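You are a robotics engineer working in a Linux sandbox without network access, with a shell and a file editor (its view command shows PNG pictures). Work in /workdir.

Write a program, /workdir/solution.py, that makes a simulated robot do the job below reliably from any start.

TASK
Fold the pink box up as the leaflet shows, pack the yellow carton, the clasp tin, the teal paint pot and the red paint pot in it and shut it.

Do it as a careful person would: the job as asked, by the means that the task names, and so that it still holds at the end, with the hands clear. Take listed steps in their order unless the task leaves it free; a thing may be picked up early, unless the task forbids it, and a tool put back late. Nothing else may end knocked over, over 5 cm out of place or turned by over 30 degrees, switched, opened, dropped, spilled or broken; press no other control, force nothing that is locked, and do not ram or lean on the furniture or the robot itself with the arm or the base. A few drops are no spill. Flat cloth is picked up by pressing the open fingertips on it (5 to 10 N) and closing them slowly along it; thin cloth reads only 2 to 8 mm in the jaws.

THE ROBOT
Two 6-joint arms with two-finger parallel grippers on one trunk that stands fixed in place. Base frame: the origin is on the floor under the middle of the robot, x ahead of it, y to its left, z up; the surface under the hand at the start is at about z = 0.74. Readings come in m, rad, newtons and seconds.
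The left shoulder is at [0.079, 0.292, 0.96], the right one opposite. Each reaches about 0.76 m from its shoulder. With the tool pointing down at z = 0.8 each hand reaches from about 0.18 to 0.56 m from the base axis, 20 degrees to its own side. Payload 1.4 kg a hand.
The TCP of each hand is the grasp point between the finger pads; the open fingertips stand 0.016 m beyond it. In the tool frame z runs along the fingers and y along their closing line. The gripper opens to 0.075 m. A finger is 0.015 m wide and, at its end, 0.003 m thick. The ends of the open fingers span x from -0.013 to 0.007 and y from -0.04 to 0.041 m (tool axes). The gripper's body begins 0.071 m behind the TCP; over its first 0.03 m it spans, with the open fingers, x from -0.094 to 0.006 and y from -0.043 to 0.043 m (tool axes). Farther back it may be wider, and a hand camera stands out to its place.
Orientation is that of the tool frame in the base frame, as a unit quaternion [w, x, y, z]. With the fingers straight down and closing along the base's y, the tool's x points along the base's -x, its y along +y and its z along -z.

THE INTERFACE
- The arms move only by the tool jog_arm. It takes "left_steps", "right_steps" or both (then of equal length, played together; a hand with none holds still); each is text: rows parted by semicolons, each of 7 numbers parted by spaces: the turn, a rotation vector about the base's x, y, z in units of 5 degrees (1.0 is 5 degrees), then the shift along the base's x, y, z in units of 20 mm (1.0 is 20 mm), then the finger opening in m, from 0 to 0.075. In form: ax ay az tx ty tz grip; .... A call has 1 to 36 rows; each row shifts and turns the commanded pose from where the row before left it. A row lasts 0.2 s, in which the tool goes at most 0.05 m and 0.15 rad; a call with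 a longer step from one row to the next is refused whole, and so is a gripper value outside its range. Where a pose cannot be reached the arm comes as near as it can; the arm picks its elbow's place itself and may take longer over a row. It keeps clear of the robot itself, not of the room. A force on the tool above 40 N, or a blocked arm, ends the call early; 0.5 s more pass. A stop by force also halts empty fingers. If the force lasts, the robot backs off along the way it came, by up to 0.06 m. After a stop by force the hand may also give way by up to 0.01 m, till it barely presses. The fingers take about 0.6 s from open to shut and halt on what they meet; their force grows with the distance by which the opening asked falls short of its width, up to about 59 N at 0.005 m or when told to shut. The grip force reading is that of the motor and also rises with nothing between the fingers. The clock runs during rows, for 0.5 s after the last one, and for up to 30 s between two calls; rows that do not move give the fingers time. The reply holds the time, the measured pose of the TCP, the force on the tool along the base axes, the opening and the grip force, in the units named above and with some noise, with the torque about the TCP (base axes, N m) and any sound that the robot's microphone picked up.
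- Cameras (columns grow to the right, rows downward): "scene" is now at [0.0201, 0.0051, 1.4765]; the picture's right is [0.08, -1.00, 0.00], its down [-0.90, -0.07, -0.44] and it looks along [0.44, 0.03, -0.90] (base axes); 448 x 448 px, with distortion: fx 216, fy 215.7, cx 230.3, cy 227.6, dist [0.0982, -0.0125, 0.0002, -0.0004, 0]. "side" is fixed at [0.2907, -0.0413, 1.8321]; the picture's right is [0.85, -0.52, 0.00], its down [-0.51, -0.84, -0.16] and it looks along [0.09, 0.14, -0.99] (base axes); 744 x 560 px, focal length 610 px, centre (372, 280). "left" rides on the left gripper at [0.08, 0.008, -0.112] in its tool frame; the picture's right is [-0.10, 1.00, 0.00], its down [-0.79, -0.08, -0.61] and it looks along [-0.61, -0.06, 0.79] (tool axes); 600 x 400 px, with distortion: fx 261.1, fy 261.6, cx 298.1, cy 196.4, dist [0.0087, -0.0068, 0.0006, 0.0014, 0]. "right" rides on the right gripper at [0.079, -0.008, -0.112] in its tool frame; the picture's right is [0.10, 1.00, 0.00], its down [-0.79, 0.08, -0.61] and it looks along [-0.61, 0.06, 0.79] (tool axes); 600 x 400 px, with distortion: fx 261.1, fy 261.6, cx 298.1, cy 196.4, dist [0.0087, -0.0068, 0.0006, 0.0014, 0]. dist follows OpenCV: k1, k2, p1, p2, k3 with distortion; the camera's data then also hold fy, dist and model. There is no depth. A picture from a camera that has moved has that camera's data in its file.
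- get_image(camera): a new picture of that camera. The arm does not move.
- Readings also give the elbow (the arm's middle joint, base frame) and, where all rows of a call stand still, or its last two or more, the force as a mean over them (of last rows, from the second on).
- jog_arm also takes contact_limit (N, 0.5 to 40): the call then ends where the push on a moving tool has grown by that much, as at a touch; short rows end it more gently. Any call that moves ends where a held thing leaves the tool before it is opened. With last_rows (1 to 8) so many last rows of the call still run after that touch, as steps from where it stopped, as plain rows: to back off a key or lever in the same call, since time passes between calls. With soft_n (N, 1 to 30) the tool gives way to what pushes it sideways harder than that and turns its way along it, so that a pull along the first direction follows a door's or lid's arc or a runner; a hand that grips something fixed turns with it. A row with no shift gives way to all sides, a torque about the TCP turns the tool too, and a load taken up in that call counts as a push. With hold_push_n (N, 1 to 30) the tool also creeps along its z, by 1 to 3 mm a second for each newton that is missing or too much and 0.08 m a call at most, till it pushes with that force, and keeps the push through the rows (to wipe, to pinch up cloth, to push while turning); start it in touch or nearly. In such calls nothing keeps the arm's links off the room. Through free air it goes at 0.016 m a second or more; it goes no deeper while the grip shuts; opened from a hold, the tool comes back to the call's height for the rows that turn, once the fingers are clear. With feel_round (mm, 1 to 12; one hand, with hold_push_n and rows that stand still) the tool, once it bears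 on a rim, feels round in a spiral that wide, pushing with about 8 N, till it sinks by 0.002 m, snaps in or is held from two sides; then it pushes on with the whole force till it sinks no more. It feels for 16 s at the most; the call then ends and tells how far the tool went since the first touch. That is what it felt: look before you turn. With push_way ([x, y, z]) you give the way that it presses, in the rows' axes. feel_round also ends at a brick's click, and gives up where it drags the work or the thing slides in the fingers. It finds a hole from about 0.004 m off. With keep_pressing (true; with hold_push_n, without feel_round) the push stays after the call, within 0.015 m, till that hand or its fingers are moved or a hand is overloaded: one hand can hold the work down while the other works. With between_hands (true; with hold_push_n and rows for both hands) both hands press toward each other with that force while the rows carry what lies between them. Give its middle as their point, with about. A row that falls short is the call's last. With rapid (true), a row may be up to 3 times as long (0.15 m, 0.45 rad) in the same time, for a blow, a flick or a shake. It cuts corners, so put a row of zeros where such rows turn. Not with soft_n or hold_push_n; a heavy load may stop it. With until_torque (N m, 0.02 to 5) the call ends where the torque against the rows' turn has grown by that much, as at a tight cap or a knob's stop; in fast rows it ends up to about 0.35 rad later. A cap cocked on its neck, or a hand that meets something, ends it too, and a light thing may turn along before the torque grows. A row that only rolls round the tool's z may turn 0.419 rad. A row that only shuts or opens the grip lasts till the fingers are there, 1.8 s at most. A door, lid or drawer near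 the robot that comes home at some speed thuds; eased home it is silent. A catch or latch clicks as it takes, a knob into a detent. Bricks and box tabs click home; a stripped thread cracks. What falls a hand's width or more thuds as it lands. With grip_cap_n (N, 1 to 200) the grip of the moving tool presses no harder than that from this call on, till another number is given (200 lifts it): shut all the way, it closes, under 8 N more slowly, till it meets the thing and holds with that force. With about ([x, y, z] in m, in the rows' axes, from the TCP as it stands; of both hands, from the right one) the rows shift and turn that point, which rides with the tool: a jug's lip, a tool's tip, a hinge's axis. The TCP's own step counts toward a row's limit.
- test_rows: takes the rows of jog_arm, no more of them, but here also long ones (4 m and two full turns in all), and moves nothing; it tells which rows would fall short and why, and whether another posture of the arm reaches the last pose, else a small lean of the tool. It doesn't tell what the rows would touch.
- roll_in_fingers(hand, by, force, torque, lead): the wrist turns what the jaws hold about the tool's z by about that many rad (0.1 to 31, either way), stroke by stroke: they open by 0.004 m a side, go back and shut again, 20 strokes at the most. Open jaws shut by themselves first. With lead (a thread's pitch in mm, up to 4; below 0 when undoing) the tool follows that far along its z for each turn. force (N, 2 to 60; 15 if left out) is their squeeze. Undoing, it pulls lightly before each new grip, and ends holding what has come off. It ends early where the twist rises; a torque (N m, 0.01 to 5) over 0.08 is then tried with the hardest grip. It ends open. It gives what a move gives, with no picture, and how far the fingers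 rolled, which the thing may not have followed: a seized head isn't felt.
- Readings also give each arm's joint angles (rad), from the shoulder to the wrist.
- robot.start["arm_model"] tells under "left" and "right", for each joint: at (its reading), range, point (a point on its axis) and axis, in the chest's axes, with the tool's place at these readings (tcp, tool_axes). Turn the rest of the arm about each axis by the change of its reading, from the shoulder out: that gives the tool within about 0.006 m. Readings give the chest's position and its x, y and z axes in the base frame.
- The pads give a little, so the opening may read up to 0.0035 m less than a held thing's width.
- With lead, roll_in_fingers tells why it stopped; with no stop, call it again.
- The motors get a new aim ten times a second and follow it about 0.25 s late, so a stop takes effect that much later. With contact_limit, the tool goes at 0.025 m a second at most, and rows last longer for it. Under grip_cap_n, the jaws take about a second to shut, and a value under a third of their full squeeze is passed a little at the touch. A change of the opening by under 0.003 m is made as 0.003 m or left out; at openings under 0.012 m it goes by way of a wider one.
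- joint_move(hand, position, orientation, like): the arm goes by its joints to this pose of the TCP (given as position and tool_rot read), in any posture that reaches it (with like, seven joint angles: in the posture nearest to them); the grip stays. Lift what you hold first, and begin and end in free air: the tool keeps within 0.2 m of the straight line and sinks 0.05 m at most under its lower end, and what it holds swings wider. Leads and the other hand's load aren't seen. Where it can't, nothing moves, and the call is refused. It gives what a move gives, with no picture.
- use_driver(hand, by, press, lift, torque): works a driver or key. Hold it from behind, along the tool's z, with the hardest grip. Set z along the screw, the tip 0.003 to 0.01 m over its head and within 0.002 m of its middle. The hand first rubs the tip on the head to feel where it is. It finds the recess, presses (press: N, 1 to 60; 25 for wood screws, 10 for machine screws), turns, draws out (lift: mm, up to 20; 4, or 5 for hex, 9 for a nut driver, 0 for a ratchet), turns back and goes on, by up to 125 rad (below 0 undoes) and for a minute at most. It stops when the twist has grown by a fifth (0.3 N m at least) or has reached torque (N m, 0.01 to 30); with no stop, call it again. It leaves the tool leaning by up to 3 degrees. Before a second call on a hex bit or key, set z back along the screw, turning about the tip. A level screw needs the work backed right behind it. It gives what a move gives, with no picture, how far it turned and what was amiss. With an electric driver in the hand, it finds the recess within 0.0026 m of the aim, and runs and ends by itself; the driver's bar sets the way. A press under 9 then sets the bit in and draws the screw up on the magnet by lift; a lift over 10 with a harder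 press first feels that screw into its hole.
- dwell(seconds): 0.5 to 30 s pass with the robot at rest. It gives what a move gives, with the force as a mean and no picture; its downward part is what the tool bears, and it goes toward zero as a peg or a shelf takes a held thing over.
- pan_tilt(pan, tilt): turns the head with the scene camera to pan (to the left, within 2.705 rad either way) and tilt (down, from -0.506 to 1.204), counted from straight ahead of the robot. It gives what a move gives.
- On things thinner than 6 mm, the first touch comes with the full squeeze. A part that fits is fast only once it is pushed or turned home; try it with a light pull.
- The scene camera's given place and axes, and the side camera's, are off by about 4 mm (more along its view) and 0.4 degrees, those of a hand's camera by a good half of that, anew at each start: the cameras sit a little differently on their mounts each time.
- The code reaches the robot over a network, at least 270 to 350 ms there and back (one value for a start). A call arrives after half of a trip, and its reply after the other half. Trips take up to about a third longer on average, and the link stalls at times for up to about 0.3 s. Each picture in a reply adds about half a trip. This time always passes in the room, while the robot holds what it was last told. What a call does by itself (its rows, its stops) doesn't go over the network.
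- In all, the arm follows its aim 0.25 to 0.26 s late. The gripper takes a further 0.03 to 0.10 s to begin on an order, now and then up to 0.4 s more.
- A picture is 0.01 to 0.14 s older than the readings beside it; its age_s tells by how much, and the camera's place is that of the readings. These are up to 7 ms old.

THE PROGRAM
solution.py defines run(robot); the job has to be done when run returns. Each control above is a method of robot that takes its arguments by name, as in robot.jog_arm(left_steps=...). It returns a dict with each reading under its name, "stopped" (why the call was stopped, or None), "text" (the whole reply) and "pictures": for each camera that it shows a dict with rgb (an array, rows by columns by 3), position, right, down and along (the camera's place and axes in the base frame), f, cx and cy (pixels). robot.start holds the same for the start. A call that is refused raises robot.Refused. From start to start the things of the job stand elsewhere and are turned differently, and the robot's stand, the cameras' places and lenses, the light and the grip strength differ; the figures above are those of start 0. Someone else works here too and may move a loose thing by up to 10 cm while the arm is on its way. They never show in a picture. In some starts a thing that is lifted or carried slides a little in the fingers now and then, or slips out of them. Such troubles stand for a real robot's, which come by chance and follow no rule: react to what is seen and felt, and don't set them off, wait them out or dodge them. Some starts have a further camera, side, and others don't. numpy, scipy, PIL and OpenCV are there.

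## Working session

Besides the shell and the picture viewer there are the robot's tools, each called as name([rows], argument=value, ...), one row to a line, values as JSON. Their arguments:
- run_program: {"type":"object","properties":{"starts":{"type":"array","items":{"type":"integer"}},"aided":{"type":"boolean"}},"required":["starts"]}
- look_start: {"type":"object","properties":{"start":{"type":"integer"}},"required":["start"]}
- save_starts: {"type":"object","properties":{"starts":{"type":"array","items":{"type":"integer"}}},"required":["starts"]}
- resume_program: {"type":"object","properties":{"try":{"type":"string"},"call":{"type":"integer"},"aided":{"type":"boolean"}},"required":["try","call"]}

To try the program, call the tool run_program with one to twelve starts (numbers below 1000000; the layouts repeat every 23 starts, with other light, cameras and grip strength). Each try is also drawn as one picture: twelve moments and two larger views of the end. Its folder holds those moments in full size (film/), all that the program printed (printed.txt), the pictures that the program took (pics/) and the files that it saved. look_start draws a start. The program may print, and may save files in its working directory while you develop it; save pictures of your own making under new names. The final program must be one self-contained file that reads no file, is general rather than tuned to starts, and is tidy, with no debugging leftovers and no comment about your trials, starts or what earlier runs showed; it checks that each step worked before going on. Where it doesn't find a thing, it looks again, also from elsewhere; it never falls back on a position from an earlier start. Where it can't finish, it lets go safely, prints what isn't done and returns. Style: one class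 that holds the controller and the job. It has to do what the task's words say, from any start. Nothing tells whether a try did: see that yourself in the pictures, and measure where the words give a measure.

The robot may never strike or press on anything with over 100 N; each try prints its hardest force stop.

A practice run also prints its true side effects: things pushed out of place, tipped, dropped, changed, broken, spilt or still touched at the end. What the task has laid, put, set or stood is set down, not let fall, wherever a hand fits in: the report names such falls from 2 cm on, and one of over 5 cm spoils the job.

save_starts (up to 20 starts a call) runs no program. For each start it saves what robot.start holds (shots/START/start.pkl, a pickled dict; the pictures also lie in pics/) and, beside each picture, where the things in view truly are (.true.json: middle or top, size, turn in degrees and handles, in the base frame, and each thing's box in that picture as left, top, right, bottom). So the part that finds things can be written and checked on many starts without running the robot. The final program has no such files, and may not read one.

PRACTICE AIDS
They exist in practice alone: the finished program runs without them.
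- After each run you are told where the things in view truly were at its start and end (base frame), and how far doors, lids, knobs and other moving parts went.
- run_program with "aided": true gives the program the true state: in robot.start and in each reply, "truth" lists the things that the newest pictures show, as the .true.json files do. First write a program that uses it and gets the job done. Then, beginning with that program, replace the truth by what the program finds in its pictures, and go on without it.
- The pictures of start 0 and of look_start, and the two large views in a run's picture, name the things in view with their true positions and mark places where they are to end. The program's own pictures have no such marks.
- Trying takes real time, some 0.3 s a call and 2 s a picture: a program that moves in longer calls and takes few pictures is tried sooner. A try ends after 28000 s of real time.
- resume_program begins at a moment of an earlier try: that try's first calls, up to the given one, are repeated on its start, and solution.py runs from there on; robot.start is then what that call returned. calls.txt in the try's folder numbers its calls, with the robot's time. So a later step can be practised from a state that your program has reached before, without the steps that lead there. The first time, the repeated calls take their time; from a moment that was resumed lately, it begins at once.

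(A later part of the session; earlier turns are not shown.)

```bash
cd /workdir && cat src/30_fold.py
```

```text
    # ------------------------------------------------------------------ working on the card

    def press(self, spots, force, others=None):
        """Sets each hand's shut fingertips on its point, with its tool axes, and bears down.

        Hands in `others` go to their aims meanwhile.
        """
        goals = {hand: self.tip_at(point + 10 * EZ, axes) for hand, (point, axes) in spots.items()}
        self.travel({**goals, **(others or {})})
        self.settle(*goals, *(others or {}), within=1.5)
        self.move({hand: [self.tip_at(point, axes), self.tip_at(point, axes), self.tip_at(point, axes, force=-force * EZ)]
                   for hand, (point, axes) in spots.items()}, speed=40)

    def let_go(self, *hands, rise=60.0):
        self.move({hand: [self.shifted(hand, 0 * EZ), self.shifted(hand, 8 * EZ), self.shifted(hand, rise * EZ)]
                   for hand in hands})

    def release(self, hand, grip):
        """Opens the fingers and rises from what they held."""
        self.go(hand, self.shifted(hand, 0 * EZ))
        self.go(hand, self.shifted(hand, 0 * EZ, grip=grip), grip_cap_n=200)
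        self.go(hand, self.shifted(hand, 70 * EZ))

    def pitch_for(self, point):
        """How far forward a hand has to point to work at a place."""
        return float(np.clip((point[0] - 440) / 4, 0, 35))

    @staticmethod
    def pivot(place):
        """The middle of the flat blank."""
        return flat(place) + about(EZ, place[2]) @ EY * PIVOT

    def on_stroke(self, start, end, part):
        """The blank's place part of the way from one place to another."""
        yaw = start[2] + part * wrap(end[2] - start[2])
        return flat((1 - part) * self.pivot(start) + part * self.pivot(end) - self.pivot((0, 0, yaw)), yaw)

    def next_stroke(self, place):
        """Where one stroke takes the blank: first to its station, and only there round."""
        goal = self.stations()[0]
        swing = wrap(goal[2] - place[2])
        most = 15 if np.linalg.norm(self.pivot(goal) - self.pivot(place)) > 30 else 48
        yaw = place[2] + np.clip(swing, -most, most)
        return flat(self.pivot(goal) - self.pivot((0, 0, yaw)), yaw)

    def slide(self, goal):
        """One stroke that draws the flat blank to a place, with a fingertip of each hand on it."""
        swing = wrap(goal[2] - self.place[2])

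        def spot(hand, part):
            point = (self.pivot(self.on_stroke(self.place, goal, part))
                     + about(EZ, swing * (part - 0.5)) @ EY * 78 * SIDE[hand])
            return flat(point, CARD), self.stance(hand, EY, 12 * SIDE[hand], 10 + self.pitch_for(self.pivot(self.place)))

        def drawing(hand, part):
            heading = unit(spot(hand, part + 0.01)[0] - spot(hand, part)[0])
            return self.tip_at(*spot(hand, part), force=12 * (0.5 * heading - EZ))

        self.press({hand: spot(hand, 0) for hand in SIDE}, 12)
        self.move({hand: [drawing(hand, part) for part in np.linspace(0, 1, 11)] for hand in SIDE}, speed=60)
        self.let_go(*SIDE)
        self.place = goal

    def lay_blank(self):
        """Brings the flat blank to its station, with the lid away from the robot."""
        for _ in range(10):
            off = self.place - self.stations()[0]
            if abs(off[0]) < 7 and abs(off[1]) < 15 and abs(wrap(off[2])) < 4:
                return
            self.slide(self.next_stroke(self.place))
            self.look("right", 0, 20)
        raise Stuck("the blank could not be laid straight")

    def crease(self, name):
        """Middle of the crease of a panel whose parent lies flat, and the way out from it."""
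        panel = PANELS[name]
        return self.spot(*panel.crease, CARD / 2), self.way(*panel.out)

    def on_arc(self, name, radius, angle):
        """The point of a panel's underside at a distance from its crease, and the way it folds there."""
        middle, out = self.crease(name)
        cos, sin = polar(angle)
        normal = EZ * cos - out * sin
        return middle + radius * (out * cos + EZ * sin) - CARD / 2 * normal, normal

    def start_side(self, hand, raised):
        """Starts a side's crease: one hand holds the side down, the other lifts the card by its far edge.

        An edge that lies flat is held by friction alone, so it is first lifted just a little. After
        that it stays off the table (it is `raised`), and the finger gets under it.
        """
        middle, out = self.crease(hand + " side")
        lifter, span = OTHER[hand], 218.5

        def lifting(angle, back=0.0, push=0.0, down=0.0, tilt=4.0):
            cos, sin = polar(angle)
            along = EZ * sin - out * cos
            return self.tip_at(middle + (span + back) * along - 0.5 * EZ, self.stance(lifter, -out, tilt),
                               75, -out, -push * along - down * EZ)

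        def carrying(angle):
            return lifting(angle, np.interp(angle, (5, 45), (0, -14)), np.interp(angle, (5, 25), (5, 2)),
                           tilt=np.interp(angle, (0, 15), (12, 30)))

        ready = lifting(0, 6)._replace(tcp=lifting(0, 6).tcp + 8 * EZ)
        self.press({hand: (middle + 13 * out + CARD / 2 * EZ, self.stance(hand, out, 15))}, 28, {lifter: ready})
        for _ in range(0 if raised else 4):
            self.go(lifter, lifting(0, 6), lifting(0, 6, 0, 8), lifting(0, 2, 4, 8), lifting(0, 0, 8, 8),
                    lifting(0, 0, 11.5, 8), lifting(0, 0, 10.5, 4),
                    *(lifting(angle, 0, 10.5) for angle in (0.5, 1, 3, 7, 12, 17, 22)), speed=28)
            held = np.linalg.norm(self.tip(lifter, -out) - middle) > span - 15
            self.go(lifter, *(lifting(angle, 0, 7) for angle in (16, 10, 6, 3) if held),
                    lifting(3 if held else 20, 12), ready, speed=100)
            if held:
                break
        self.go(lifter, lifting(0, 6, tilt=10), lifting(0, 6, 0, 5, 10), lifting(0, 2, 4, 5, 10), lifting(0, 0, 7, 4, 10),
                *map(carrying, (1, 3, 6, 10, 15)), speed=50)
        self.go(lifter, *map(carrying, np.linspace(20, 50, 7)), speed=80)
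        self.go(lifter, *map(carrying, np.linspace(45, 14, 6)), speed=150)
        self.move({hand: [self.shifted(hand, 0 * EZ), self.shifted(hand, 30 * EZ)],
                   lifter: [*(lifting(angle, -5, 1, tilt=30) for angle in (10, 6, 3)), lifting(2, 14, tilt=30)]}, speed=100)

    def hold_floor(self, hand, force):
        """Holds the box down by its floor, off its middle on the hand's own side."""
        side = SIDE[hand]
        self.press({hand: (self.spot(-32 * side, 0, CARD), self.stance(hand, self.way(-side, 0), 18))}, force)

    def raise_side(self, hand):
        """Folds a started side well past upright with a finger from underneath, so that it springs back to it."""
        name, goal = hand + " side", 151
        (middle, out), rest = self.crease(name), self.folds[name]

        def pushing(radius, angle, push=4.5):
            point, normal = self.on_arc(name, radius, angle)
            return self.tip_at(flat(point, max(point[2], 3)), self.stance(hand, out, 42), 30, out, push * normal)

        self.park(hand)
        self.hold_floor(OTHER[hand], 20)
        if rest < 30:
            start = pushing(55.5, 0, 0)
            self.travel({hand: start._replace(tcp=start.tcp + 5 * EZ)})
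            self.settle(hand, within=1.5)
            self.go(hand, start, pushing(36.5, 0, 0)._replace(force=-2 * out - EZ), speed=30)
            self.go(hand, *(pushing(35.5, angle, 3.2) for angle in range(10, 71, 10)), speed=40)
            self.go(hand, pushing(37.5, 45, 0), pushing(43.5, 20, 0), pushing(49.5, 10, 0), speed=60)
            rest = 30
        else:
            self.travel({hand: pushing(55.5, max(rest - 50, 10), 0)})
        self.go(hand, pushing(29.5, max(rest - 40, 10), 0),
                *(pushing(29.5, angle) for angle in np.arange(goal, rest - 5, -12)[::-1]), speed=40)
        offset = self.tip(hand, out) - middle
        if np.degrees(np.arctan2(offset[2], offset @ out)) < goal - 5:
            self.settle(hand)
        self.go(hand, *(pushing(33.5, angle, 0) for angle in np.arange(goal - 15, 69, -15)), speed=60)
        self.let_go(*SIDE)
        self.folds[name] = 81

    def fold_sides(self):
        sides = [hand + " side" for hand in SIDE]
        for attempt in range(4):
            for hand in SIDE:
                if self.folds[hand + " side"] < 8:
                    self.start_side(hand, raised=self.folds[OTHER[hand] + " side"] >= 8)
                    self.folds[hand + " side"] = 15
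            self.let_go(*SIDE)
            self.look("right", 0, 0, *sides)
            if min(self.folds[name] for name in sides) >= 8:
                break
        else:
            raise Stuck("the side walls could not be lifted off the table")
        self.repeat("the side walls", {hand + " side": (72, partial(self.raise_side, hand)) for hand in SIDE})

    def repeat(self, what, steps, v=0.0):
        """Does the step for each panel, and again for those that are then seen short of their least angle."""
        for _ in range(4):
            short = [name for name, (least, _) in steps.items() if self.folds[name] < least]
            if not short:
                return
            for name in short:
                steps[name][1]()
            self.look("right", 0, v, *steps)
        if any(self.folds[name] < least for name, (least, _) in steps.items()):
            raise Stuck(f"{what} would not stay folded")

    def fold_ear(self, hand, end):
        """Sweeps an ear round with one finger and pinches it against its side wall.

        The fingertip starts low and far out on the ear, or the side wall would lean in and jam it.
        """
        side, holder = SIDE[hand], OTHER[hand]
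        inward = self.way(side, 0)

        def finger(a, b, tilt, pitch, roll, grip, push=(0, 0), z=24):
            axes = about(EZ, side * roll) @ self.stance(hand, -inward, tilt, pitch)
            point = self.spot(side * (a - 86.5), (68.2 + b) * (1 if end == "back" else -1), z)
            return self.tip_at(point, axes, grip, inward, self.way(side * push[0], push[1]))

        if end == "front":
            sweep = [finger(-28, 52, 25, 0, 0, 0), finger(-8, 52, 25, 0, 10, 0), finger(16, 48, 25, 0, 40, 0, (1, 0)),
                     finger(36, 34, 20, 3, 45, 20, (0.5, 1)), finger(44, 14, 5, 10, 15, 64, (0, 1.5), 26),
                     finger(36, -6, 0, 10, 0, 58, (-0.5, 1.5), 26), finger(26, -14, 0, 10, 0, 36, (-1, 1))]
            pinch = finger(17, -16, 0, 10, 0, 21)
        else:
            sweep = [finger(-28, 42, 30, 0, 0, 0), finger(-6, 42, 30, 0, 0, 0), finger(16, 40, 30, 0, 0, 0, (1, 0)),
                     finger(32, 26, 25, 0, 0, 20, (0.5, -1)), finger(37, 4, 8, 0, 0, 60, (0, -1.5)),
                     finger(32, -16, 0, 0, 0, 54, (-0.5, -1.5)), finger(26, -25, 0, 0, 0, 36, (-1, -1))]
            pinch = finger(17, -27, 0, 0, 0, 21)
        if not self.aim[holder].force.any():
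            self.let_go(hand, rise=90)
            self.park(hand)
            self.hold_floor(holder, 15)
        self.travel({hand: sweep[0]}, over=85)
        self.settle(hand, within=1.5)
        for aim in sweep[1:]:
            self.go(hand, aim, speed=60)
        self.go(hand, pinch, pinch, pinch, speed=30)
        back = [aim._replace(force=np.zeros(3)) for aim in sweep[:3:-1]]
        self.go(hand, *back, back[-1]._replace(tcp=back[-1].tcp + 45 * EZ), speed=80)
        self.folds[f"{hand} {end} ear"] = 80

    def fold_ears(self):
        self.repeat("the ears", {f"{hand} {end} ear": (66, partial(self.fold_ear, hand, end))
                                 for hand in ("right", "left") for end in ("front", "back")})

    def grasp_side(self, hand):
        """Takes the side wall on the hand's own side between the fingers."""
        side = SIDE[hand]
        self.park(OTHER[hand])
        for _ in range(3):
            aim = self.tip_at(self.spot(-86.5 * side, 20, 14), self.stance(hand, self.way(side, 0)), 44)
            self.travel({hand: aim})
            self.settle(hand, within=1.5)
            self.go(hand, aim._replace(grip=0), grip_cap_n=30)
            if np.linalg.norm(self.true_pose(hand)[0] - aim.tcp) < 8:
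                return
            self.release(hand, 44)
            self.look(hand, 0, 0)
        raise Stuck("the side wall could not be taken")

    def carry(self, hand, goal):
        """Draws the box that the hand holds over the table to another place."""
        aim, change = self.shifted(hand, 0 * EZ), goal - self.place
        change[2] = wrap(change[2])
        aims = []
        for part in np.linspace(0.1, 1, 10):
            swing = about(EZ, part * change[2])
            aims.append(aim._replace(tcp=flat(self.place + part * change) + swing @ (aim.tcp - flat(self.place)),
                                     axes=swing @ aim.axes))
        self.go(hand, *aims, speed=80)
        self.settle(hand, within=1.5)
        self.place = self.place + change

    def at_front(self, hand, v, z, tilt, grip=0.0, force=(0, 0)):
        """The aim of the hand that works the front wall, by its finger on the lid's side."""
        back = self.way(0, 1)
        upright = np.column_stack([self.way(-SIDE[hand], 0), SIDE[hand] * back, -EZ])
        axes = about(self.way(1, 0), tilt) @ about(back, -15 * SIDE[hand]) @ upright
        point = self.spot(-SIDE[hand] * np.interp(v, (-150, -60), (22, 38)), v, z)
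        return self.tip_at(point, axes, grip, back, self.way(0, *force))

    def roll_front(self, hand):
        """Raises the front wall and rolls the inner wall over the ears.

        The other hand holds a side wall. It lifts the box first, so that a finger gets under the edge.
        """
        holder = OTHER[hand]
        hold, finger = self.shifted(holder, 0 * EZ), partial(self.at_front, hand)

        def raising(angle):
            cos, sin = polar(angle)
            radius = np.interp(angle, (5, 25, 80), (92, 84, 79))
            return finger(-74 - radius * cos, 1 + radius * sin, np.interp(angle, (5, 40), (30, 38)),
                          np.interp(angle, (40, 80), (0, 34)), (2.5, 1.5 * cos))

        self.travel({hand: finger(-179, 12, 30)})
        self.settle(hand, within=1.5)
        self.go(holder, hold._replace(tcp=hold.tcp + 55 * EZ), speed=60)
        self.go(hand, finger(-176, 8, 30), finger(-165, 8, 30, 0, (2, 0)), speed=30)
        self.move({hand: [raising(angle) for angle in np.linspace(7, 22, 9)],
                   holder: [hold._replace(tcp=hold.tcp + rise * EZ) for rise in np.linspace(48, 0, 8)]
                   + [hold._replace(force=-15 * EZ)]}, speed=60)
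        for angle in 35, 50, 65, 80, 92:
            self.go(hand, raising(angle), speed=60)
        for step in [(-54, 81, 38, 38, (4, -2)), (-38, 70, 38, 44, (4, -4)), (-32, 52, 33, 50, (4, -6)),
                     (-35, 32, 20, 41, (4, -9)), (-42, 16, 6, 30, (4, -10)), (-43, 6, 0, 28, (3, -6)),
                     (-43, 6, 0, 28, (3, 0))]:
            self.insist(hand, finger(*step), speed=50)

    def insist(self, hand, aim, **options):
        """Goes to an aim, a second time if card that springs in the fingers ended the move."""
        return self.go(hand, aim, **options) or self.go(hand, aim, **options)

    def latch(self, hand):
        """Squeezes the double wall, then eases the grip and slides down it, which draws the tabs in."""
        finger, self.clicks = partial(self.at_front, hand), 0
        for squeeze in 7, 10, 5:
            for aim in finger(-50, 10, 0, 20, (2, 0)), finger(-60, 15, 0):
                self.insist(hand, aim, speed=40, grip_cap_n=200)
            self.go(hand, finger(-60, 15, 0), grip_cap_n=squeeze)
            self.go(hand, finger(-60, 11, 0, 0, (0, -1.7 * squeeze)), speed=10)
            if self.clicks >= 2:
                break
        self.go(hand, finger(-60, 12, 0), finger(-38, 12, 0, 56), grip_cap_n=200)
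        self.let_go(hand, rise=90)

    def fold_front(self):
        """Makes the double front wall; the left hand still holds the tray afterwards."""
        self.grasp_side("left")
        self.carry("left", self.stations()[1])
        self.folds["left side"] = 90
        self.look("right", 20, -40, parked=False)
        self.roll_front("right")
        self.latch("right")
        self.folds.update(TRAY)
        if self.clicks < 2:
            raise Stuck("the tabs of the inner wall did not snap in")

    def tip_tray(self, hand, angle):
        """Tips the held tray over its back edge, so that the table starts the back wall's crease."""
        hold, edge = self.shifted(hand, 0 * EZ), self.spot(0, 71.5)

        def tipped(by):
            swing = about(self.way(1, 0), -by)
            return hold._replace(tcp=edge + swing @ (hold.tcp - edge), axes=swing @ hold.axes, force=-by / 12 * EZ)

        self.go(hand, hold, grip_cap_n=200)
        self.go(hand, *map(tipped, np.linspace(0, angle, 7)), tipped(angle), speed=40)
        self.go(hand, *map(tipped, np.linspace(angle, 0, 7)), speed=60)
        self.folds["back wall"] = 14

    def on_lid(self, u, v, wall, lid=0.0):
        """A point of the lid's inner face when the back wall and the lid are folded this far."""
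        axes, shift = (part[list(PANELS).index("lid")]
                       for part in self.frames(self.place, {**self.folds, "back wall": wall, "lid": lid}))
        return shift + axes @ (u, v, CARD / 2)

    def fold_lid_part(self, hand, name, goal, stand):
        """Folds a wing or the flap: a finger goes under the hovering lid, which the other hand then holds down."""
        holder, (middle, out) = OTHER[hand], self.crease(name)
        axes, hover = self.stance(hand, out, 42, self.pitch_for(middle)), self.folds["back wall"]
        holding = self.stance(holder, -out, 20, 10 + self.pitch_for(middle))

        def pushing(angle, push=0.0, radius=27.0):
            point, normal = self.on_arc(name, radius, angle)
            return self.tip_at(flat(point, max(point[2], 3)), axes, np.interp(angle, (20, 70), (70, 26)), out, push * normal)

        def pressing(wall, force=0.0):
            return self.tip_at(self.on_lid(*stand, wall), holding, force=-force * EZ)

        self.park(*SIDE)
        self.travel({hand: pushing(0, radius=66), holder: pressing(hover + 10)})
        self.settle(hand, holder, within=1.5)
        self.go(hand, pushing(0, radius=29), speed=80)
        self.go(holder, *map(pressing, np.linspace(hover, 0, 4)), pressing(0, 22), speed=40)
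        self.go(hand, *(pushing(angle, 2 + angle / 25) for angle in np.arange(goal, 10, -15)[::-1]), speed=40)
        if goal == 180:
            self.go(hand, *[pushing(goal, 18)] * 12)
        self.go(hand, *(pushing(angle, radius=30) for angle in np.arange(goal - 15, goal / 2 - 25, -15)), speed=60)
        self.go(holder, pressing(0), pressing(hover / 2), pressing(hover + 5), speed=80)
        self.let_go(*SIDE)
        self.folds[name] = goal / 2

    def fold_lid(self):
        """Starts the back wall, folds the wings upright and the flap half way, where it stays springy."""
        self.park("right")
        self.tip_tray("left", 48)
        self.carry("left", self.stations()[2])
        self.release("left", 44)
        self.look("right", 0, 40, "back wall")
        self.repeat("the wings", {hand + " wing": (86, partial(self.fold_lid_part, hand, hand + " wing", 180,
                                                               (-12 * SIDE[hand], 185))) for hand in ("right", "left")}, 110)
        self.grasp_side("left")
        self.carry("left", self.stations()[3])
        self.release("left", 44)
        self.look("right", 0, 100, "back wall")
        self.repeat("the flap", {"flap": (35, partial(self.fold_lid_part, "right", "flap", 105, (0, 185)))}, 100)

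    def shut(self, hand):
        """Shuts the lid.

        One hand swings it over and then straddles its back corner, holding it down and backing the
        box. The other steadies the tray meanwhile, then bends the springy flap in behind the front wall.
        """
        guide, back = OTHER[hand], self.way(0, 1)

        def pushing(wall, lid, along, force=1.5, lean=42.0, grip=0.0):
            cos, sin = polar(wall + lid)
            normal = self.way(0, -sin, cos)
            point = self.on_lid(0, 116.6 + along, wall, lid) - (CARD + 1) * normal
            return self.tip_at(flat(point, max(point[2], 5)), self.stance(hand, back, lean, 12), grip, -back, force * normal)

        def straddling(lean, force=4.0):
            return self.tip_at(self.spot(0, 72, 14), self.stance(hand, back, lean, 12), 75, back, -force * EZ)

        def guiding(v, z, push=0.0):
            return self.tip_at(self.spot(0, v, z), self.stance(guide, -back, 55, 10), 30, -back, push * back)

        self.park(*SIDE)
        self.press({guide: (self.spot(0, -66, 48), self.stance(guide, -back, 55, 10))}, 10, {hand: pushing(0, 0, 175, 0)})
        self.go(hand, pushing(0, 0, 128, 0), pushing(22, 3, 126), pushing(36, 7, 124), pushing(55, 11, 122),
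                pushing(72, 11, 120), pushing(90, 11, 118), pushing(90, 30, 112), pushing(90, 45, 100, 2, 35),
                pushing(90, 56, 80, 2, 25), pushing(90, 63, 56, 3, 20), speed=80)
        self.go(hand, pushing(90, 63, 54, 3, 20, 75), pushing(90, 64, 54, 3, 35, 75), straddling(48), speed=60)
        self.settle(hand, within=1.5)
        self.go(guide, self.shifted(guide, 0 * EZ), guiding(-100, 62)._replace(grip=0), guiding(-112, 80), guiding(-98, 96), speed=60)
        self.settle(guide, within=1.5)
        for step in (-82, 86, 1), (-68, 74, 4), (-54, 68, 6):
            self.go(guide, guiding(*step), speed=30)
        for lean, step in (44, (-54, 59, 6)), (39, (-55, 50, 6)), (33, (-66, 52, 2)), (30, (-100, 62)):
            self.move({hand: [straddling(lean, 6)], guide: [guiding(*step)]}, speed=15)
        self.press({guide: (self.spot(0, -45, 47.6), self.stance(guide, -back, 30, 10))}, 8)
        self.let_go(hand)
        self.let_go(guide)
        self.folds.update({"back wall": 90, "lid": 90, "flap": 90})
```

```bash
cd /workdir && cat src/40_things.py src/50_job.py
```

```text
    # ------------------------------------------------------------------ the table

    @staticmethod
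    def read_map(cells, points):
        index = np.round((points[..., :2] - MAP_LOW) / CELL).astype(int).clip(0, np.array(cells.shape) - 1)
        return cells[index[..., 0], index[..., 1]]

    @staticmethod
    def distance(mask):
        """For each cell of the map, how far it is from a mask."""
        return CELL * ndimage.distance_transform_edt(~mask)

    @staticmethod
    def cells():
        return np.stack(np.meshgrid(*map(np.arange, MAP_LOW, MAP_HIGH, (CELL, CELL)), indexing="ij"), -1)

    def covered(self, outlines):
        """The cells of the map that lie under these outlines."""
        return self.paint(self.cells().shape[:2], [(outline[:, :2] - MAP_LOW) / CELL for outline in outlines]) > 0

    def bare_table(self, picture):
        """The cells that are table with nothing on it but the blank and the things found so far."""
        _, colours = self.plan_view(picture, MAP_LOW, MAP_HIGH, CELL)
        logs = cv2.GaussianBlur(np.log(colours + 8), (0, 0), 0.8)
        bare = ((np.hypot(*np.gradient(logs, axis=(0, 1))).max(-1) < 0.025)
                & (logs.mean(-1) > np.median(logs[50:120].mean(-1)) - 0.55))
        bare |= self.distance(self.covered(self.panels(self.place, self.folds))) < 18
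        for name, place in self.things.items():
            bare |= self.gap(name, place, self.cells()) < 34
        labels = ndimage.label(ndimage.binary_opening(bare, iterations=2))[0]
        return (labels > 0) & (np.bincount(labels.ravel())[labels] > 2500)

    def bridged(self, mask, gap):
        """A mask with its narrow gaps filled."""
        return self.distance(self.distance(mask) > gap / 2) > gap / 2

    # ------------------------------------------------------------------ the things to pack

    def likeness(self, picture, name, places, margin):
        """How clearly the picture shows a thing, by its edges and its colour, at each place (x, y, turn).

        Colours are compared at `margin` to either side of its top rim and of the near part of its foot.
        """
        thing, normals = THINGS[name], polar(np.arange(0, 360, 15)).T
        rim = normals * thing.width / 2
        if thing.length != thing.width:
            half = np.array([thing.length, thing.width]) / 2
            corners, runs, normals = self.sides(half * [(1, 1), (-1, 1), (-1, -1), (1, -1)])
            rim = np.concatenate([corners + part * runs for part in np.linspace(0.1, 0.9, 6)])
            normals = np.tile(normals, (6, 1))
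        cos, sin = polar(places[:, 2:])[..., None]
        rim, normals = (cos * part + sin * part[:, ::-1] * (-1, 1) for part in (rim, normals))
        rim = rim + places[:, None, :2]
        near = ((picture["eye"][:2] - rim) * normals).sum(-1) > 0

        def colours(out, z):
            points = np.dstack([rim + out * normals, np.broadcast_to(z, near.shape)])
            return np.log(self.sample(picture, self.project(picture, points)) + 8)

        def edge(inside, outside):
            step = np.linalg.norm(inside - outside, axis=-1)
            return step / (step + 0.15) * (np.minimum(inside, outside).max(-1) > 2.2)

        top = colours(-margin, thing.height)
        edges = edge(top, colours(margin, thing.height)).mean(1) + 0.5 * (
            near * edge(colours(-margin, 0), colours(margin, 0))).sum(1) / near.sum(1).clip(1)
        contrast = top - colours(margin + 6, np.where(near, 0, thing.height))
        tint = (contrast @ np.transpose(thing.tints)).min(-1).clip(-1, 1).mean(1)
        return edges / 1.5 * tint.clip(thing.shape if "q" in picture else 0)

    def match(self, picture, name, middle, reach, finest, odds=None):
        """The place within reach of `middle` where a thing shows best, and how well.

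        The search goes from coarse steps to `finest` and leaves out the places of the other things.
        """
        def grid(half, step, swing, yaw_step):
            return np.array(list(itertools.product(*(step * np.arange(-(h // step), h // step + 1) for h in half),
                                                   np.arange(-swing, swing + 1, yaw_step) if oblong else [0])))

        oblong, step = THINGS[name].length != THINGS[name].width, 4.0
        places = flat(middle) + grid(np.broadcast_to(reach, 2), 1.5 * step, 80, 20)
        if odds is not None:
            places = places[self.read_map(odds, places) > 0.4]
        for other, place in self.things.items():
            if other != name:
                places = places[self.gap(other, place, places) > 10]
        while len(places):
            score = np.concatenate([self.likeness(picture, name, part, max(step, finest))
                                    for part in np.array_split(places, len(places) // 20000 + 1)])
            if odds is not None:
                score *= self.read_map(odds, places)
            best = np.argsort(-score)
            if step < 0.6:
                return places[best[0]], score[best[0]]
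            step /= 2
            places = (places[best[:int(10 * step), None]] + grid((2 * step,) * 2, step, 4 * step, 2 * step)).reshape(-1, 3)
        return None, 0.0

    def find_things(self, picture):
        """Finds the things that are not packed yet in a picture from the head; tells whether all showed."""
        self.things = {name: self.things[name] for name in self.packed}
        bare = self.bare_table(picture) if self.table is None else self.table
        odds = (ndimage.uniform_filter(bare.astype(float), 50, mode="nearest") / 0.6).clip(0, 1)
        for _ in range(len(THINGS) - len(self.packed)):
            found = {name: self.match(picture, name, (470, 0), (290, 520), 4.0, odds)
                     for name in THINGS if name not in self.things}
            name = max(found, key=lambda name: found[name][1])
            self.scores = {**getattr(self, "scores", {}), name: found[name][1]}
            if found[name][1] < 0.3:
                return False
            self.things[name] = found[name][0]
        return True

    @staticmethod
    def gripping(name, place, pitch, lift=0.0, spare=22.0):
        """The aim that takes a thing at a place (x, y, heading of the hand's camera from it)."""
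        camera = flat(polar(place[2]))
        axes = about(np.cross(EZ, camera), pitch) @ np.column_stack([camera, np.cross(camera, EZ), -EZ])
        return Aim(flat(place, max(15.5, THINGS[name].height - 11) + lift) - axes @ (-3, 0, 7), axes, THINGS[name].width + spare, np.zeros(3))

    @staticmethod
    def gap(name, place, points):
        """How far points are from the outline of a thing, seen from above."""
        thing = THINGS[name]
        local = np.abs((points[..., :2] - place[:2]) @ about(EZ, place[2])[:2, :2])
        if thing.length == thing.width:
            return np.linalg.norm(local, axis=-1) - thing.width / 2
        beyond = local - (thing.length / 2, thing.width / 2)
        return np.linalg.norm(beyond.clip(0), axis=-1) + beyond.max(-1).clip(None, 0)

    def raised_card(self):
        """Points on the edges of the box that stand above the table."""
        points = self.carried(self.frames(self.place, self.folds), *self.rims[:2])
        return points[points[:, 2] > 6]

    def clearance(self, aim, card, but):
        """How far the gripper stays from the trunk, from raised card and from all things but one."""
        corners = GRIPPER + (0, aim.grip / 2, FINGER_END)
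        points = aim.tcp + np.vstack([corners, corners * (1, -1, 1)]) @ aim.axes.T
        apart = points[:, None] - card
        gaps = [points[:, 0] - TRUNK_FRONT + 3 * (points[:, 2] - TRUNK_TOP).clip(0),
                np.maximum(np.hypot(apart[..., 0], apart[..., 1]), apart[..., 2]).min(1, initial=99) - 4]
        gaps += [np.maximum(self.gap(name, place, points), points[:, 2] - THINGS[name].height)
                 for name, place in self.things.items() if name != but]
        return np.min(gaps)

    def best_grasp(self, name, place, pitches):
        """The heading and pitch in which a thing at this place is taken most easily, and how easily (1: well)."""
        thing, card = THINGS[name], self.raised_card()
        home = np.degrees(np.arctan2(300 * SIDE[thing.hand] - place[1], 60 - place[0]))
        grasps = []
        for heading in place[2] + np.arange(0, 360, 15 if thing.length == thing.width else 180):
            for pitch in pitches:
                aims = [self.gripping(name, (*place[:2], heading), pitch, lift) for lift in (0, 55)]
                ease = min(1, min(self.slack(thing.hand, aim) for aim in aims) / 0.15, self.clearance(aims[0], card, name) / 15)
                grasps.append((ease - abs(pitch - 22) / 200 - abs(wrap(heading - home)) / 900, wrap(heading), pitch, ease))
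        return max(grasps)[1:]

    def seek_things(self):
        """Looks for the things from the head, and again with the head turned if one does not show."""
        if not any(self.find_things(self.overview(pan)) for pan in (0, -0.4, 0.4)):
            raise Stuck("not all of the things can be seen")

    def take(self, name, pitches):
        """Closes in on a thing till two looks agree, and grips it. Gives the pitch, or None if that failed."""
        thing, hand = THINGS[name], THINGS[name].hand
        self.park(OTHER[hand])
        for look in range(5):
            expected = self.things[name]
            heading, pitch, ease = self.best_grasp(name, expected, pitches)
            if ease < 0:
                return None
            hover = self.gripping(name, (*expected[:2], heading), pitch, 45 if look else 60)
            self.travel({hand: hover}, over=self.headroom(hand, hover))
            self.settle(hand, within=1.5)
            place, score = self.match(self.shoot(hand), name, expected, 80, 1.3)
            moved = np.linalg.norm(place[:2] - expected[:2])
            self.note("seen", name, place, score, moved)
            if score < (0.3 if moved < 12 else 0.53):
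                break
            self.things[name] = np.array([*place[:2], place[2] if thing.length != thing.width else heading])
            if look and moved < 3:
                place[2] = heading + wrap(self.things[name][2] - heading, 180)
                aim = self.gripping(name, place, pitch)
                if (self.go(hand, aim._replace(tcp=aim.tcp + 36 * EZ), aim, speed=80)
                        and self.go(hand, aim._replace(grip=0), grip_cap_n=18) and self.holds(name)):
                    self.things[name] = place
                    return pitch
                self.release(hand, aim.grip)
                break
        self.seek_things()
        return None

    def holds(self, name):
        return abs(self.opening(THINGS[name].hand) + 1 - THINGS[name].width) < 4

    def headroom(self, hand, goal):
        """How high a hand has to travel: low for a short way, else over all that stands on the table."""
        return 60 if np.linalg.norm(goal.tcp - self.aim[hand].tcp) < 40 else 125

    def put(self, name, pitch, goal, floor=0.0):
        """Carries the gripped thing low over what is in the way and sets it down; tells whether that worked."""
        thing, hand, start, card = THINGS[name], THINGS[name].hand, self.things[name], self.raised_card()
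        base = np.array([60, 300 * SIDE[hand]])
        homes = [np.degrees(np.arctan2(*(base - place[:2])[::-1])) for place in (start, goal)]
        swing = wrap(homes[1] - homes[0]) + wrap(goal[2] - homes[1]) - wrap(start[2] - homes[0])
        parts = np.linspace(0, 1, 3 + int(np.linalg.norm(goal[:2] - start[:2]) / 25 + abs(swing) / 20))
        places = start + parts[:, None] * (*(goal - start)[:2], swing)
        lifts = [max(30, card[self.gap(name, place, card) < 35, 2].max(initial=0),
                     *(THINGS[other].height for other in self.things if other != name)) + 11 for place in places]
        aims = [self.gripping(name, place, pitch, lift)._replace(grip=0) for place, lift in zip(places, lifts)]
        down = self.gripping(name, goal, pitch, floor, 9)
        done = self.go(hand, *aims, speed=140) and self.holds(name)
        if done:
            self.settle(hand, within=1.2)
            done = self.go(hand, down._replace(grip=0), speed=60) and self.holds(name)
            self.settle(hand, within=1.5)
        self.release(hand, down.grip if done else 75)
        self.things[name] = goal
        if not done:
            self.seek_things()
        return done

    def stations(self):
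        return [np.add(station.place, (0, self.lane, 0)) for station in STATIONS.values()]

    def swept(self):
        """The cells that the box and the hands beside it pass over during the whole job."""
        strokes = [self.place]
        while len(strokes) < 8:
            strokes.append(self.next_stroke(strokes[-1]))
        outlines = []
        for start, end in zip(strokes, strokes[1:]):
            outlines += [panel for part in np.linspace(0, 1, 7) for panel in self.panels(self.on_stroke(start, end, part), {})]
        places = self.stations()
        for start, end, station in zip([places[0], *places], places, STATIONS.values()):
            outlines += [panel for place in np.linspace(start, end, 13) for panel in self.panels(place, station.folds)]
            left, right, near, far = station.room
            outlines.append(flat(end) + np.array([(left, near, 0), (right, near, 0), (right, far, 0), (left, far, 0)])
                            @ about(EZ, end[2]).T)
        return self.covered(outlines)

    def choose_lane(self):
        """Puts the work in the middle of the free stretch of the table, as far as both hands reach there."""
        free = self.table[55:105].all(0)
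        labels = ndimage.label(free)[0]
        widest = np.flatnonzero(labels == np.bincount(labels[free]).argmax())
        self.lane = float(np.clip(MAP_LOW[1] + CELL * widest.mean() + 30, -70, 40))

    def spare_place(self, name, pitch, swept):
        """The nearest place off the box's way, on bare table, from which a thing is easy to take again."""
        thing, cells = THINGS[name], self.cells()
        room = np.minimum(self.distance(swept) - 22, self.distance(~self.table) - 12)
        for other, place in self.things.items():
            if other != name:
                room = np.minimum(room, self.gap(other, place, cells) - 30)
        reach = np.linalg.norm(cells - (60, 300 * SIDE[thing.hand]), axis=-1)
        cost = (np.linalg.norm(cells - self.things[name][:2], axis=-1) + 3 * (reach - 480).clip(0)
                + 3 * (290 - reach).clip(0) + 1e3 * (SIDE[thing.hand] * (cells[..., 1] - self.lane) < 0)
                + 8 * (thing.length / 2 + 10 - room).clip(0))
        cost[room < thing.width / 2] = np.inf
        for index in np.argsort(cost[::3, ::3], axis=None)[:300]:
            place = flat(cells[::3, ::3].reshape(-1, 2)[index], 0)
            heading, _, ease = self.best_grasp(name, place, (pitch,))
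            if ease > 0.5 and self.best_grasp(name, place, PACKING_PITCHES)[2] > 0.7:
                return flat(place, heading)
        raise Stuck(f"there is no room to put the {name} aside")

    def put_aside(self, name, swept):
        pitch = self.take(name, ALL_PITCHES)
        if pitch is not None:
            self.put(name, pitch, self.spare_place(name, pitch, swept))

    def clear_the_way(self):
        """Puts those things aside that the box or the hands would meet."""
        swept = self.swept()
        for _ in range(12):
            in_way = [name for name, place in self.things.items() if self.gap(name, place, self.cells()[swept]).min() < 12]
            if not in_way:
                return
            self.put_aside(min(in_way, key=lambda name: (THINGS[name].hand, -THINGS[name].length)), swept)
        raise Stuck("the table could not be cleared for the box")

    def pack(self, name):
        """Sets a thing in its place in the box, and sees that it is there."""
        thing = THINGS[name]
        for _ in range(6):
            if self.best_grasp(name, self.things[name], PACKING_PITCHES)[2] < 0.4:
                self.put_aside(name, self.covered(self.panels(self.place, self.folds)))
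                continue
            pitch = self.take(name, PACKING_PITCHES)
            slot = flat(self.spot(*thing.slot[:2]), self.place[2] + thing.slot[2])
            if pitch is not None and self.put(name, pitch, slot, CARD):
                self.packed.append(name)
                return
            self.look(thing.hand, 0, 0)
        raise Stuck(f"the {name} could not be put into the box")

    # ------------------------------------------------------------------ the job

    def survey(self):
        """Finds the blank and the things, and calibrates the hands on the blank."""
        for pan in 0, -0.3, 0.3:
            if self.find_box(self.overview(pan)) and self.calibrate():
                break
        else:
            raise Stuck("the blank cannot be seen")
        picture = self.overview()
        if not self.find_things(picture):
            self.seek_things()
        self.table = self.bridged(self.bare_table(picture), 36)
        self.choose_lane()

    def pack_all(self):
        self.seek_things()
        for name in THINGS:
            self.pack(name)

    def close(self):
        self.look("right", 0, 60)
        self.shut("right")

    def steps(self):
        return [self.survey, self.clear_the_way, self.lay_blank, self.fold_sides, self.fold_ears,
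                self.fold_front, self.fold_lid, self.pack_all, self.close]

    def note(self, *words):
        pass
```

```bash
cd /workdir && cat devlib.py solution.py; ls
```

```text
"""development wrapper: builds box.py from src/, counts calls, prints truth, saves/restores state"""
import glob,pickle,os,sys,numpy as np,cv2,time,importlib.util
from PIL import Image
np.set_printoptions(precision=1,suppress=True,linewidth=220)
SRC=''.join(open(f).read() for f in sorted(glob.glob('/workdir/src/*.py')))
import types,linecache
box=types.ModuleType('box'); sys.modules['box']=box
linecache.cache['box.py']=(len(SRC),None,SRC.splitlines(True),'box.py')
exec(compile(SRC,'box.py','exec'),box.__dict__)
from box import *
AB={'left side':'LS','right side':'RS','left front ear':'LFE','right front ear':'RFE','left back ear':'LBE','right back ear':'RBE','front wall':'FW','wall top':'WT','inner wall':'IW','back wall':'BW','lid':'LID','left wing':'LW','right wing':'RW','flap':'FL'}
class Proxy:
    watch=False
    def __init__(s,robot): s.r=robot; s.start=robot.start; s.n=0; s.T={}; s.Refused=robot.Refused; s.note(robot.start); s.t=robot.start['t']; s.said=None
    def note(s,r):
        t=r.get('truth') or []
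        s.fresh=t['things'] if isinstance(t,dict) else t
        for x in s.fresh:
            o=s.T.get(x['name'])
            if o and s.watch and x['name'] in list(THINGS)+['pink box'] and np.linalg.norm(np.subtract(o['centre'],x['centre']))>0.02: print('   !! #%d %s moved %s -> %s'%(s.n,x['name'],o['centre'],x['centre']))
        for x in s.fresh: s.T[x['name'].replace('pink box ','').replace('lid wing','wing').replace('lid flap','flap')]=x
    def __getattr__(s,k):
        def f(**kw):
            r=getattr(s.r,k)(**kw); s.n+=1; s.note(r); s.t=r.get('t',s.t); s.last=r
            ex=[l for l in r['text'].split('\n') if l and not l.startswith(('t:','left_','right_','chest','head','left joints','right joints','stops so far'))]
            if ex and k!='get_image': print('   >> #%d'%s.n,' | '.join(ex)[:260])
            return r
        return f
class Dev(BoxPacker):
    def __init__(s,robot):
        p=Proxy(robot); s.log=[]; s.said={}; s.clicks=0
        if robot.start['t']>0.5:
            q=np.r_[robot.start['left_joint angles'],robot.start['right_joint angles']]
            fs=glob.glob('/workdir/states/%d_*.pkl'%round(robot.start['t']))+glob.glob('/workdir/states/%d_*.pkl'%(round(robot.start['t'])-1))
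            d,f=min((np.abs(pickle.load(open(f,'rb'))['q']-q).max()-1e-12*os.path.getmtime(f),f) for f in fs)
            st=pickle.load(open(f,'rb')); s.__dict__.update(st['d']); p.n=st['n']; p.T={**st['T'],**p.T}; p.start=dict(robot.start,pictures=st['pics'])
            s.robot=p; s.reading=robot.start; s.rims=s.borders(); print('resumed',st['name'],'#',p.n,'dq %.4f'%d)
        else: super().__init__(p)
    def mark(s,name):
        s.said={}
        s.reading=s.robot.dwell(seconds=0.5)
        d={k:v for k,v in s.__dict__.items() if k not in('robot','reading','log','said')}
        pics={k:dict(v,rgb=np.broadcast_to(np.uint8(0),v['rgb'].shape)) for k,v in s.robot.start['pictures'].items()}
        pickle.dump(dict(d=d,n=s.robot.n,name=name,T=s.robot.T,pics=pics,q=np.r_[s.reading['left_joint angles'],s.reading['right_joint angles']]),open('/workdir/states/%d_%d.pkl'%(round(s.reading['t']),time.time_ns()),'wb'))
        print('== MARK',name,'call',s.robot.n,'t%.0f'%s.robot.t,s.tr())
    def tr(s):
        now={x['name'] for x in s.robot.fresh}; T=s.robot.T
        o=' '.join('%s=%.0f'%(a,T[k]['now']) for k,a in AB.items() if k in T and T[k]['name'] in now and abs(T[k]['now']-s.said.get(k,0))>1.5)
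        s.said.update({k:T[k]['now'] for k in AB if k in T and abs(T[k]['now']-s.said.get(k,0))>1.5})
        b=T.get('pink box')
        return o+(' | %.0f %.0f %.0f y%.0f t%s'%(*np.array(b['centre'])*1e3-ORIGIN,b['yaw'],b['tilt']) if b and 'pink box' in now else '')
    def move(s,paths,**k):
        ok=super().move(paths,**k)
        for h in paths: s.log.append((h,s.joints(h,s.aim[h]),s.inverse(h,*s.sent[h]),s.angles(h),s.heading[h].copy(),s.aim[h].force,s.lead[h].copy(),s.reading[h+'_contact_force']))
        pickle.dump(s.log,open('moves.pkl','wb'))
        return ok
    def loc(s,p): return about(EZ,-s.place[2])@(p-flat(s.place))
    def show(s,*hands,tag='',finger=None):
        o=[]
        for h in hands:
            o.append('%s tip %s err %s F %s w%.0f'%(h[0],s.loc(s.tip(h,finger)),about(EZ,-s.place[2])@(s.true_pose(h)[0]-s.aim[h].tcp),np.round(about(EZ,-s.place[2])@s.reading[h+'_contact_force']).astype(int),s.opening(h)))
        print('#%d %s'%(s.robot.n,tag),*o,s.tr())
    def draw(s,picture,place,folds):
        im=picture['rgb'].copy(); _,_,px,_,lone=s.edges(picture,s.frames(place,folds))
        for u,l in zip(px,lone): cv2.circle(im,tuple(int(round(v)) for v in u),1,(0,200,0) if l else (0,0,255),-1)
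        return im
    def shoot(s,camera):
        p=super().shoot(camera); s.last_pic=None
        pickle.dump(dict(pic={k:v for k,v in p.items() if k!='smooth'},place=s.place,folds=s.folds,T=s.robot.T,fresh=[x['name'] for x in s.robot.fresh],cam=camera,aim=s.aim),open('shot_%03d.pkl'%s.robot.n,'wb'))
        return p
def loadshot(f):
    d=pickle.load(open(f,'rb')); d['pic']['smooth']=cv2.GaussianBlur(d['pic']['rgb'].astype(np.float32),(0,0),0.7); return d
def bare():
    b=Dev.__new__(Dev); b.place=np.zeros(3); b.folds=dict.fromkeys(PANELS,0.0); b.rims=b.borders(); b.things={}; return b
def sheet(ims,cols=3,out='/workdir/v/m.png',scale=1):
    ims=[cv2.resize(i,(600,int(i.shape[0]*600/i.shape[1]))) if i.shape[1]!=600 else i for i in ims]; h=max(i.shape[0] for i in ims)
    ims=[np.pad(i,((0,h-i.shape[0]),(0,0),(0,0))) for i in ims]; ims+=[ims[0]*0]*(-len(ims)%cols)
    im=np.vstack([np.hstack(ims[i:i+cols]) for i in range(0,len(ims),cols)])
    Image.fromarray(cv2.resize(im,None,fx=scale,fy=scale,interpolation=cv2.INTER_AREA)).save(out)
def relocate(d,name,hand,to):
    """dev only: move an item by truth"""
    t=d.robot.T[name]; p=np.array(t['centre'])*1e3-ORIGIN; h=t['size'][2]*1e3; w=t['size'][1]*1e3
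    base=np.array([60,300*SIDE[hand],0]); rad=unit(flat(p-base)); pitch=np.clip((np.linalg.norm(flat(p-base))-440)/5,0,38)
    out=about(EZ,t['yaw'])@EY if 'carton' in name else np.cross(EZ,rad)
    R=d.stance(hand,out,0,pitch); a=d.tip_at(flat(p,5),R,min(75,w+24))
    if pitch>5: a=a._replace(tcp=flat(p,max(h/2,17)))
    d.travel({hand:a._replace(tcp=a.tcp+30*EZ)}); d.settle(hand,within=2); d.go(hand,a,speed=80)
    g=a._replace(grip=0); d.go(hand,g,grip_cap_n=15); w2=d.opening(hand)
    to=flat(to,a.tcp[2]); b=g._replace(tcp=to+1*EZ,axes=d.stance(hand,EY,0,pitch))
    d.travel({hand:b._replace(tcp=to+12*EZ)},over=80); d.go(hand,b,speed=40); d.go(hand,b._replace(grip=min(75,w+20)),grip_cap_n=200); d.let_go(hand)
    print(name,'w %.1f'%w2,'->',d.robot.T[name]['centre'],d.robot.T[name]['tilt'])
def lk(d,hand,u,v,folds,**k):
    n=d.look(hand,u,v,folds,**k); print('look',n,d.place,{AB[k]:round(d.folds[k]) for k in folds},'T:',d.tr())
P0=np.array([[104,7,-145],[105,-20,-146],[82,-20,-133],[-2,15,-59],[3,-53,-62],[3,53,-62],[-88,52,-87],[-94,-55,-80],[6,-59,-114],[6,59,-114],[-69,47,-148],[-94,-55,-120],[0,0,0]],float)
def margin(aim,hand='right'):
    P=P0.copy(); P[4:10,1]+=np.sign(P[4:10,1])*aim.grip/75*17
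    if hand=='left': P[:,1]*=-1
    W=aim.tcp+(P+(0,0,16))@aim.axes.T
    return (W[:,0]-157+np.clip(W[:,2]-124,0,None)*3).min()
def state(pat):
    st=pickle.load(open(sorted(glob.glob('/workdir/states/%s_*.pkl'%pat))[-1],'rb')); b=bare(); b.__dict__.update(st['d']); return b

def tplace(d,name):
    t=d.robot.T[name]; return np.array([t['centre'][0]*1e3,t['centre'][1]*1e3,t['yaw']])
import sys; sys.path.insert(0,'/workdir')
from devlib import *
def run(robot):
    d=Dev(robot); d.robot.watch=True; out=[]
    d.park('left','right'); d.swing_aside(); d.reading=d.robot.pan_tilt(pan=0.0,tilt=1.0)
    sc=d.find_blank(); p0=d.place.copy()
    d.park('left','right')
    n=len(d.calibrate()); d.mark('cal')
    out.append('blank %.2f %d %s sights %d err %s'%(*sc,p0-tplace(d,'pink box'),n,d.place-tplace(d,'pink box')))
    d.things={k:tplace(d,k) for k in THINGS}; rng=np.random.default_rng(0)
    for k,t in THINGS.items():
        h=t.hand; p=tplace(d,k); hd,pitch,ease=d.best_grasp(k,p)
        try:
            d.travel({h:d.gripping(k,(*p[:2]+rng.normal(0,6,2),hd),pitch,55)}); d.shoot(h)
            p=tplace(d,k); hd,pitch,ease=d.best_grasp(k,p)
            d.travel({h:d.gripping(k,(*p[:2],hd),pitch,40)},over=50); d.settle(h,within=1.5); d.shoot(h)
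            a=d.gripping(k,(*p[:2],hd),pitch); ok=d.go(h,a,speed=80); d.go(h,a._replace(grip=0),grip_cap_n=15); w=d.opening(h)
            d.go(h,a,grip_cap_n=200); d.let_go(h,rise=70); d.shoot(h)
            e=tplace(d,k)-p; out.append('%s p%d %s w%.1f mv %.0f %.0f'%(k[:5],pitch,ok,w,*(e[:2]@about(EZ,hd)[:2,:2])))
        except Stuck as e: out.append(k+' STUCK')
        if k in('clasp tin','red paint pot'): d.park(h)
    print('RESULT',' | '.join(out))
__pycache__
dev.py
devlib.py
fit0.py
fitbody.py
lib.py
mont.py
old
pics
runs
shots
solution.py
src
start0
states
stiff.py
t0.py
t1.py
t2.py
t_bias.py
t_bias2.py
t_cal.py
t_col.py
t_ears.py
t_fp.py
t_front.py
t_grasp.py
t_hov.py
t_hov2.py
t_layouts.py
t_map.py
t_match.py
t_scene.py
v
```

```bash
cd /workdir && tail -18 src/00_head.py && ls runs | tail -15 && ls runs/047_start33 | head -30 && cat t_layouts.py | head -40; ls shots | head -50
```

```text
    return turn(np.asarray(axis) * np.radians(degrees))


def unit(vectors):
    return vectors / np.maximum(np.linalg.norm(vectors, axis=-1, keepdims=True), 1e-9)


def flat(point, z=0.0):
    """The point over or under the given one at height z."""
    return np.array([point[0], point[1], z], float)


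def polar(degrees):
    return np.array([np.cos(np.radians(degrees)), np.sin(np.radians(degrees))])


def wrap(degrees, period=360):
    return (degrees + period / 2) % period - period / 2
044_start1
045_start1
046_start1
047_start23
047_start25
047_start26
047_start27
047_start29
047_start33
047_start35
047_start38
047_start39
047_start41
047_start43
047_start44
calls.txt
film
film.png
moves.pkl
pics
printed.txt
shot_004.pkl
shot_007.pkl
shot_009.pkl
shot_011.pkl
shot_013.pkl
shot_015.pkl
shot_017.pkl
shot_019.pkl
shot_021.pkl
shot_024.pkl
shot_026.pkl
shot_028.pkl
shot_030.pkl
shot_032.pkl
shot_034.pkl
shot_036.pkl
shot_038.pkl
shot_042.pkl
shot_047.pkl
shot_052.pkl
shot_054.pkl
shot_056.pkl
shot_061.pkl
shot_065.pkl
import json,glob,pickle,numpy as np,cv2
from devlib import *
def truth(s):
    T={}
    for f in glob.glob(f'shots/{s}/pics/*.true.json'):
        for x in json.load(open(f))['things']: T[x['name']]=x
    return T
if __name__=='__main__':
  for s in range(23):
    T=truth(s); o=f'{s:2d}'
    for k in ['pink box','yellow carton','clasp tin','teal paint pot','red paint pot']:
        o+=' | '+('%4.0f %4.0f %4.0f'%(T[k]['centre'][0]*1e3,T[k]['centre'][1]*1e3,T[k]['yaw']) if k in T else '      -       ')
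    st=pickle.load(open(f'shots/{s}/start.pkl','rb'))
    print(o, list(st['pictures']), [k for k in T if 'pink' not in k and k not in ['yellow carton','clasp tin','teal paint pot','red paint pot']])
0
1
10
11
12
13
14
15
16
17
18
19
2
20
21
22
3
4
5
6
7
8
9
```

```bash
cd /workdir && head -22 src/10_arm.py; python3 t_layouts.py | cut -c1-150
```

```text
class BoxPacker:
    """Drives both arms, reads the cameras and does the job."""

    def __init__(self, robot):
        self.robot = robot
        self.reading = robot.start
        self.skew = {hand: np.zeros(15) for hand in SIDE}
        self.mount, self.sent, self.aim, self.lead, self.heading = {}, {}, {}, {}, {}
        for hand in SIDE:
            self.sync(hand)
            tcp, axes = self.sent[hand]
            eye, view = self.read_place(robot.start["pictures"][hand])
            self.mount[hand] = axes.T @ (eye - tcp), axes.T @ view
        self.place = np.zeros(3)
        self.folds = dict.fromkeys(PANELS, 0.0)

    # ------------------------------------------------------------------ kinematics

    @staticmethod
    def forward(hand, q):
 0 |  428   17  -59 |  317 -244  -25 |  495 -202  -50 |  390  206 -142 |  271  267  106 ['scene', 'right', 'left', 'side'] []
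 1 |  461   35  -91 |  366 -161 -152 |  680 -177   92 |  405  264 -136 |  564  198  179 ['scene', 'right', 'left', 'side'] ['folded t-shirt', 'green c
 2 |  422 -108  -71 |  358 -302  151 |  526 -367 -172 |  354   64  128 |  516   96 -149 ['scene', 'right', 'left', 'side'] []
 3 |  363  109  -77 |  327 -183  -67 |  424  -80  -44 |  538  335 -155 |  379  368  161 ['scene', 'right', 'left', 'side'] ['stepped side panel']
 4 |  548  127   77 |  392 -309   87 |  321 -142 -121 |  286  299   28 |  439  -88  172 ['scene', 'right', 'left', 'side'] ['green clay dish']
 5 |  464   82 -109 |  500 -147  -98 |  609 -164 -147 |  469  329  139 |  483  265  140 ['scene', 'right', 'left', 'side'] ['folded t-shirt', 'green c
 6 |  420  -22 -106 |  284 -298  -34 |  523 -281  -56 |  553  125  108 |  290  164 -164 ['scene', 'right', 'left', 'side'] ['green cat key ring', 'pri
 7 |  454   56  -90 |  575 -137   44 |  394 -148  115 |  393  245   75 |  547  218 -141 ['scene', 'right', 'left', 'side'] []
 8 |  367  -72 -124 |  317 -326   88 |  401 -284 -143 |  264  167  110 |  439  219 -175 ['scene', 'right', 'left', 'side'] []
 9 |  443  -21  -63 |  352 -284  135 |  562 -253  146 |  478  301   -1 |  339  130   87 ['scene', 'right', 'left', 'side'] ['folded t-shirt']
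10 |  364  107  -62 |  516 -107    5 |  355 -149    8 |  207  249   67 |  314  336  -92 ['scene', 'right', 'left', 'side'] []
11 |  401  -45  -85 |  390 -256  164 |  626 -236  -83 |  258  203   -8 |  453  166   67 ['scene', 'right', 'left', 'side'] []
12 |  491  -89  -29 |  289 -225    3 |  264 -104  -89 |  383  337  -53 |  405  197  -18 ['scene', 'right', 'left', 'side'] []
13 |  470   37 -124 |  498 -249  -66 |  342 -253 -171 |  502  291    9 |  559  239  113 ['scene', 'right', 'left', 'side'] ['green clay dish', 'price 
14 |  336   -3  -89 |  476 -227  140 |  259 -213   -5 |  408  180 -179 |  369  237 -120 ['scene', 'right', 'left', 'side'] []
15 |  356  110  -94 |  363 -108  -73 |  483  -98  139 |  345  351 -112 |  409  407  -28 ['scene', 'right', 'left', 'side'] ['folded t-shirt']
16 |  513    8   89 |  270 -183  -33 |  379 -196 -104 |  504  249 -113 |  344  213  101 ['scene', 'right', 'left', 'side'] ['stepped side panel']
17 |  431  -88  -88 |  358 -269   17 |  630 -296  -49 |  507  136  -34 |  482  205  104 ['scene', 'right', 'left', 'side'] ['green cat key ring', 'gre
18 |  414  -18  -88 |  413 -213 -147 |  691 -198  -95 |  573  161  174 |  390  242 -135 ['scene', 'right', 'left', 'side'] ['folded t-shirt']
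19 |  346   19  -67 |  330 -341  138 |  259 -200 -175 |  304  242   37 |  416  271   64 ['scene', 'right', 'left', 'side'] []
20 |  438  -89 -101 |  438 -274 -158 |  557 -315  -36 |  574  114  104 |  610   53  150 ['scene', 'right', 'left', 'side'] ['folded t-shirt', 'green c
21 |  360 -100  -54 |  644 -253   62 |  316 -311   44 |  260  159 -152 |  509  193   75 ['scene', 'right', 'left', 'side'] []
22 |  387  -64  -96 |  344 -337   98 |  594 -331 -149 |  314  225 -138 |  442  177  129 ['scene', 'right', 'left', 'side'] []
```

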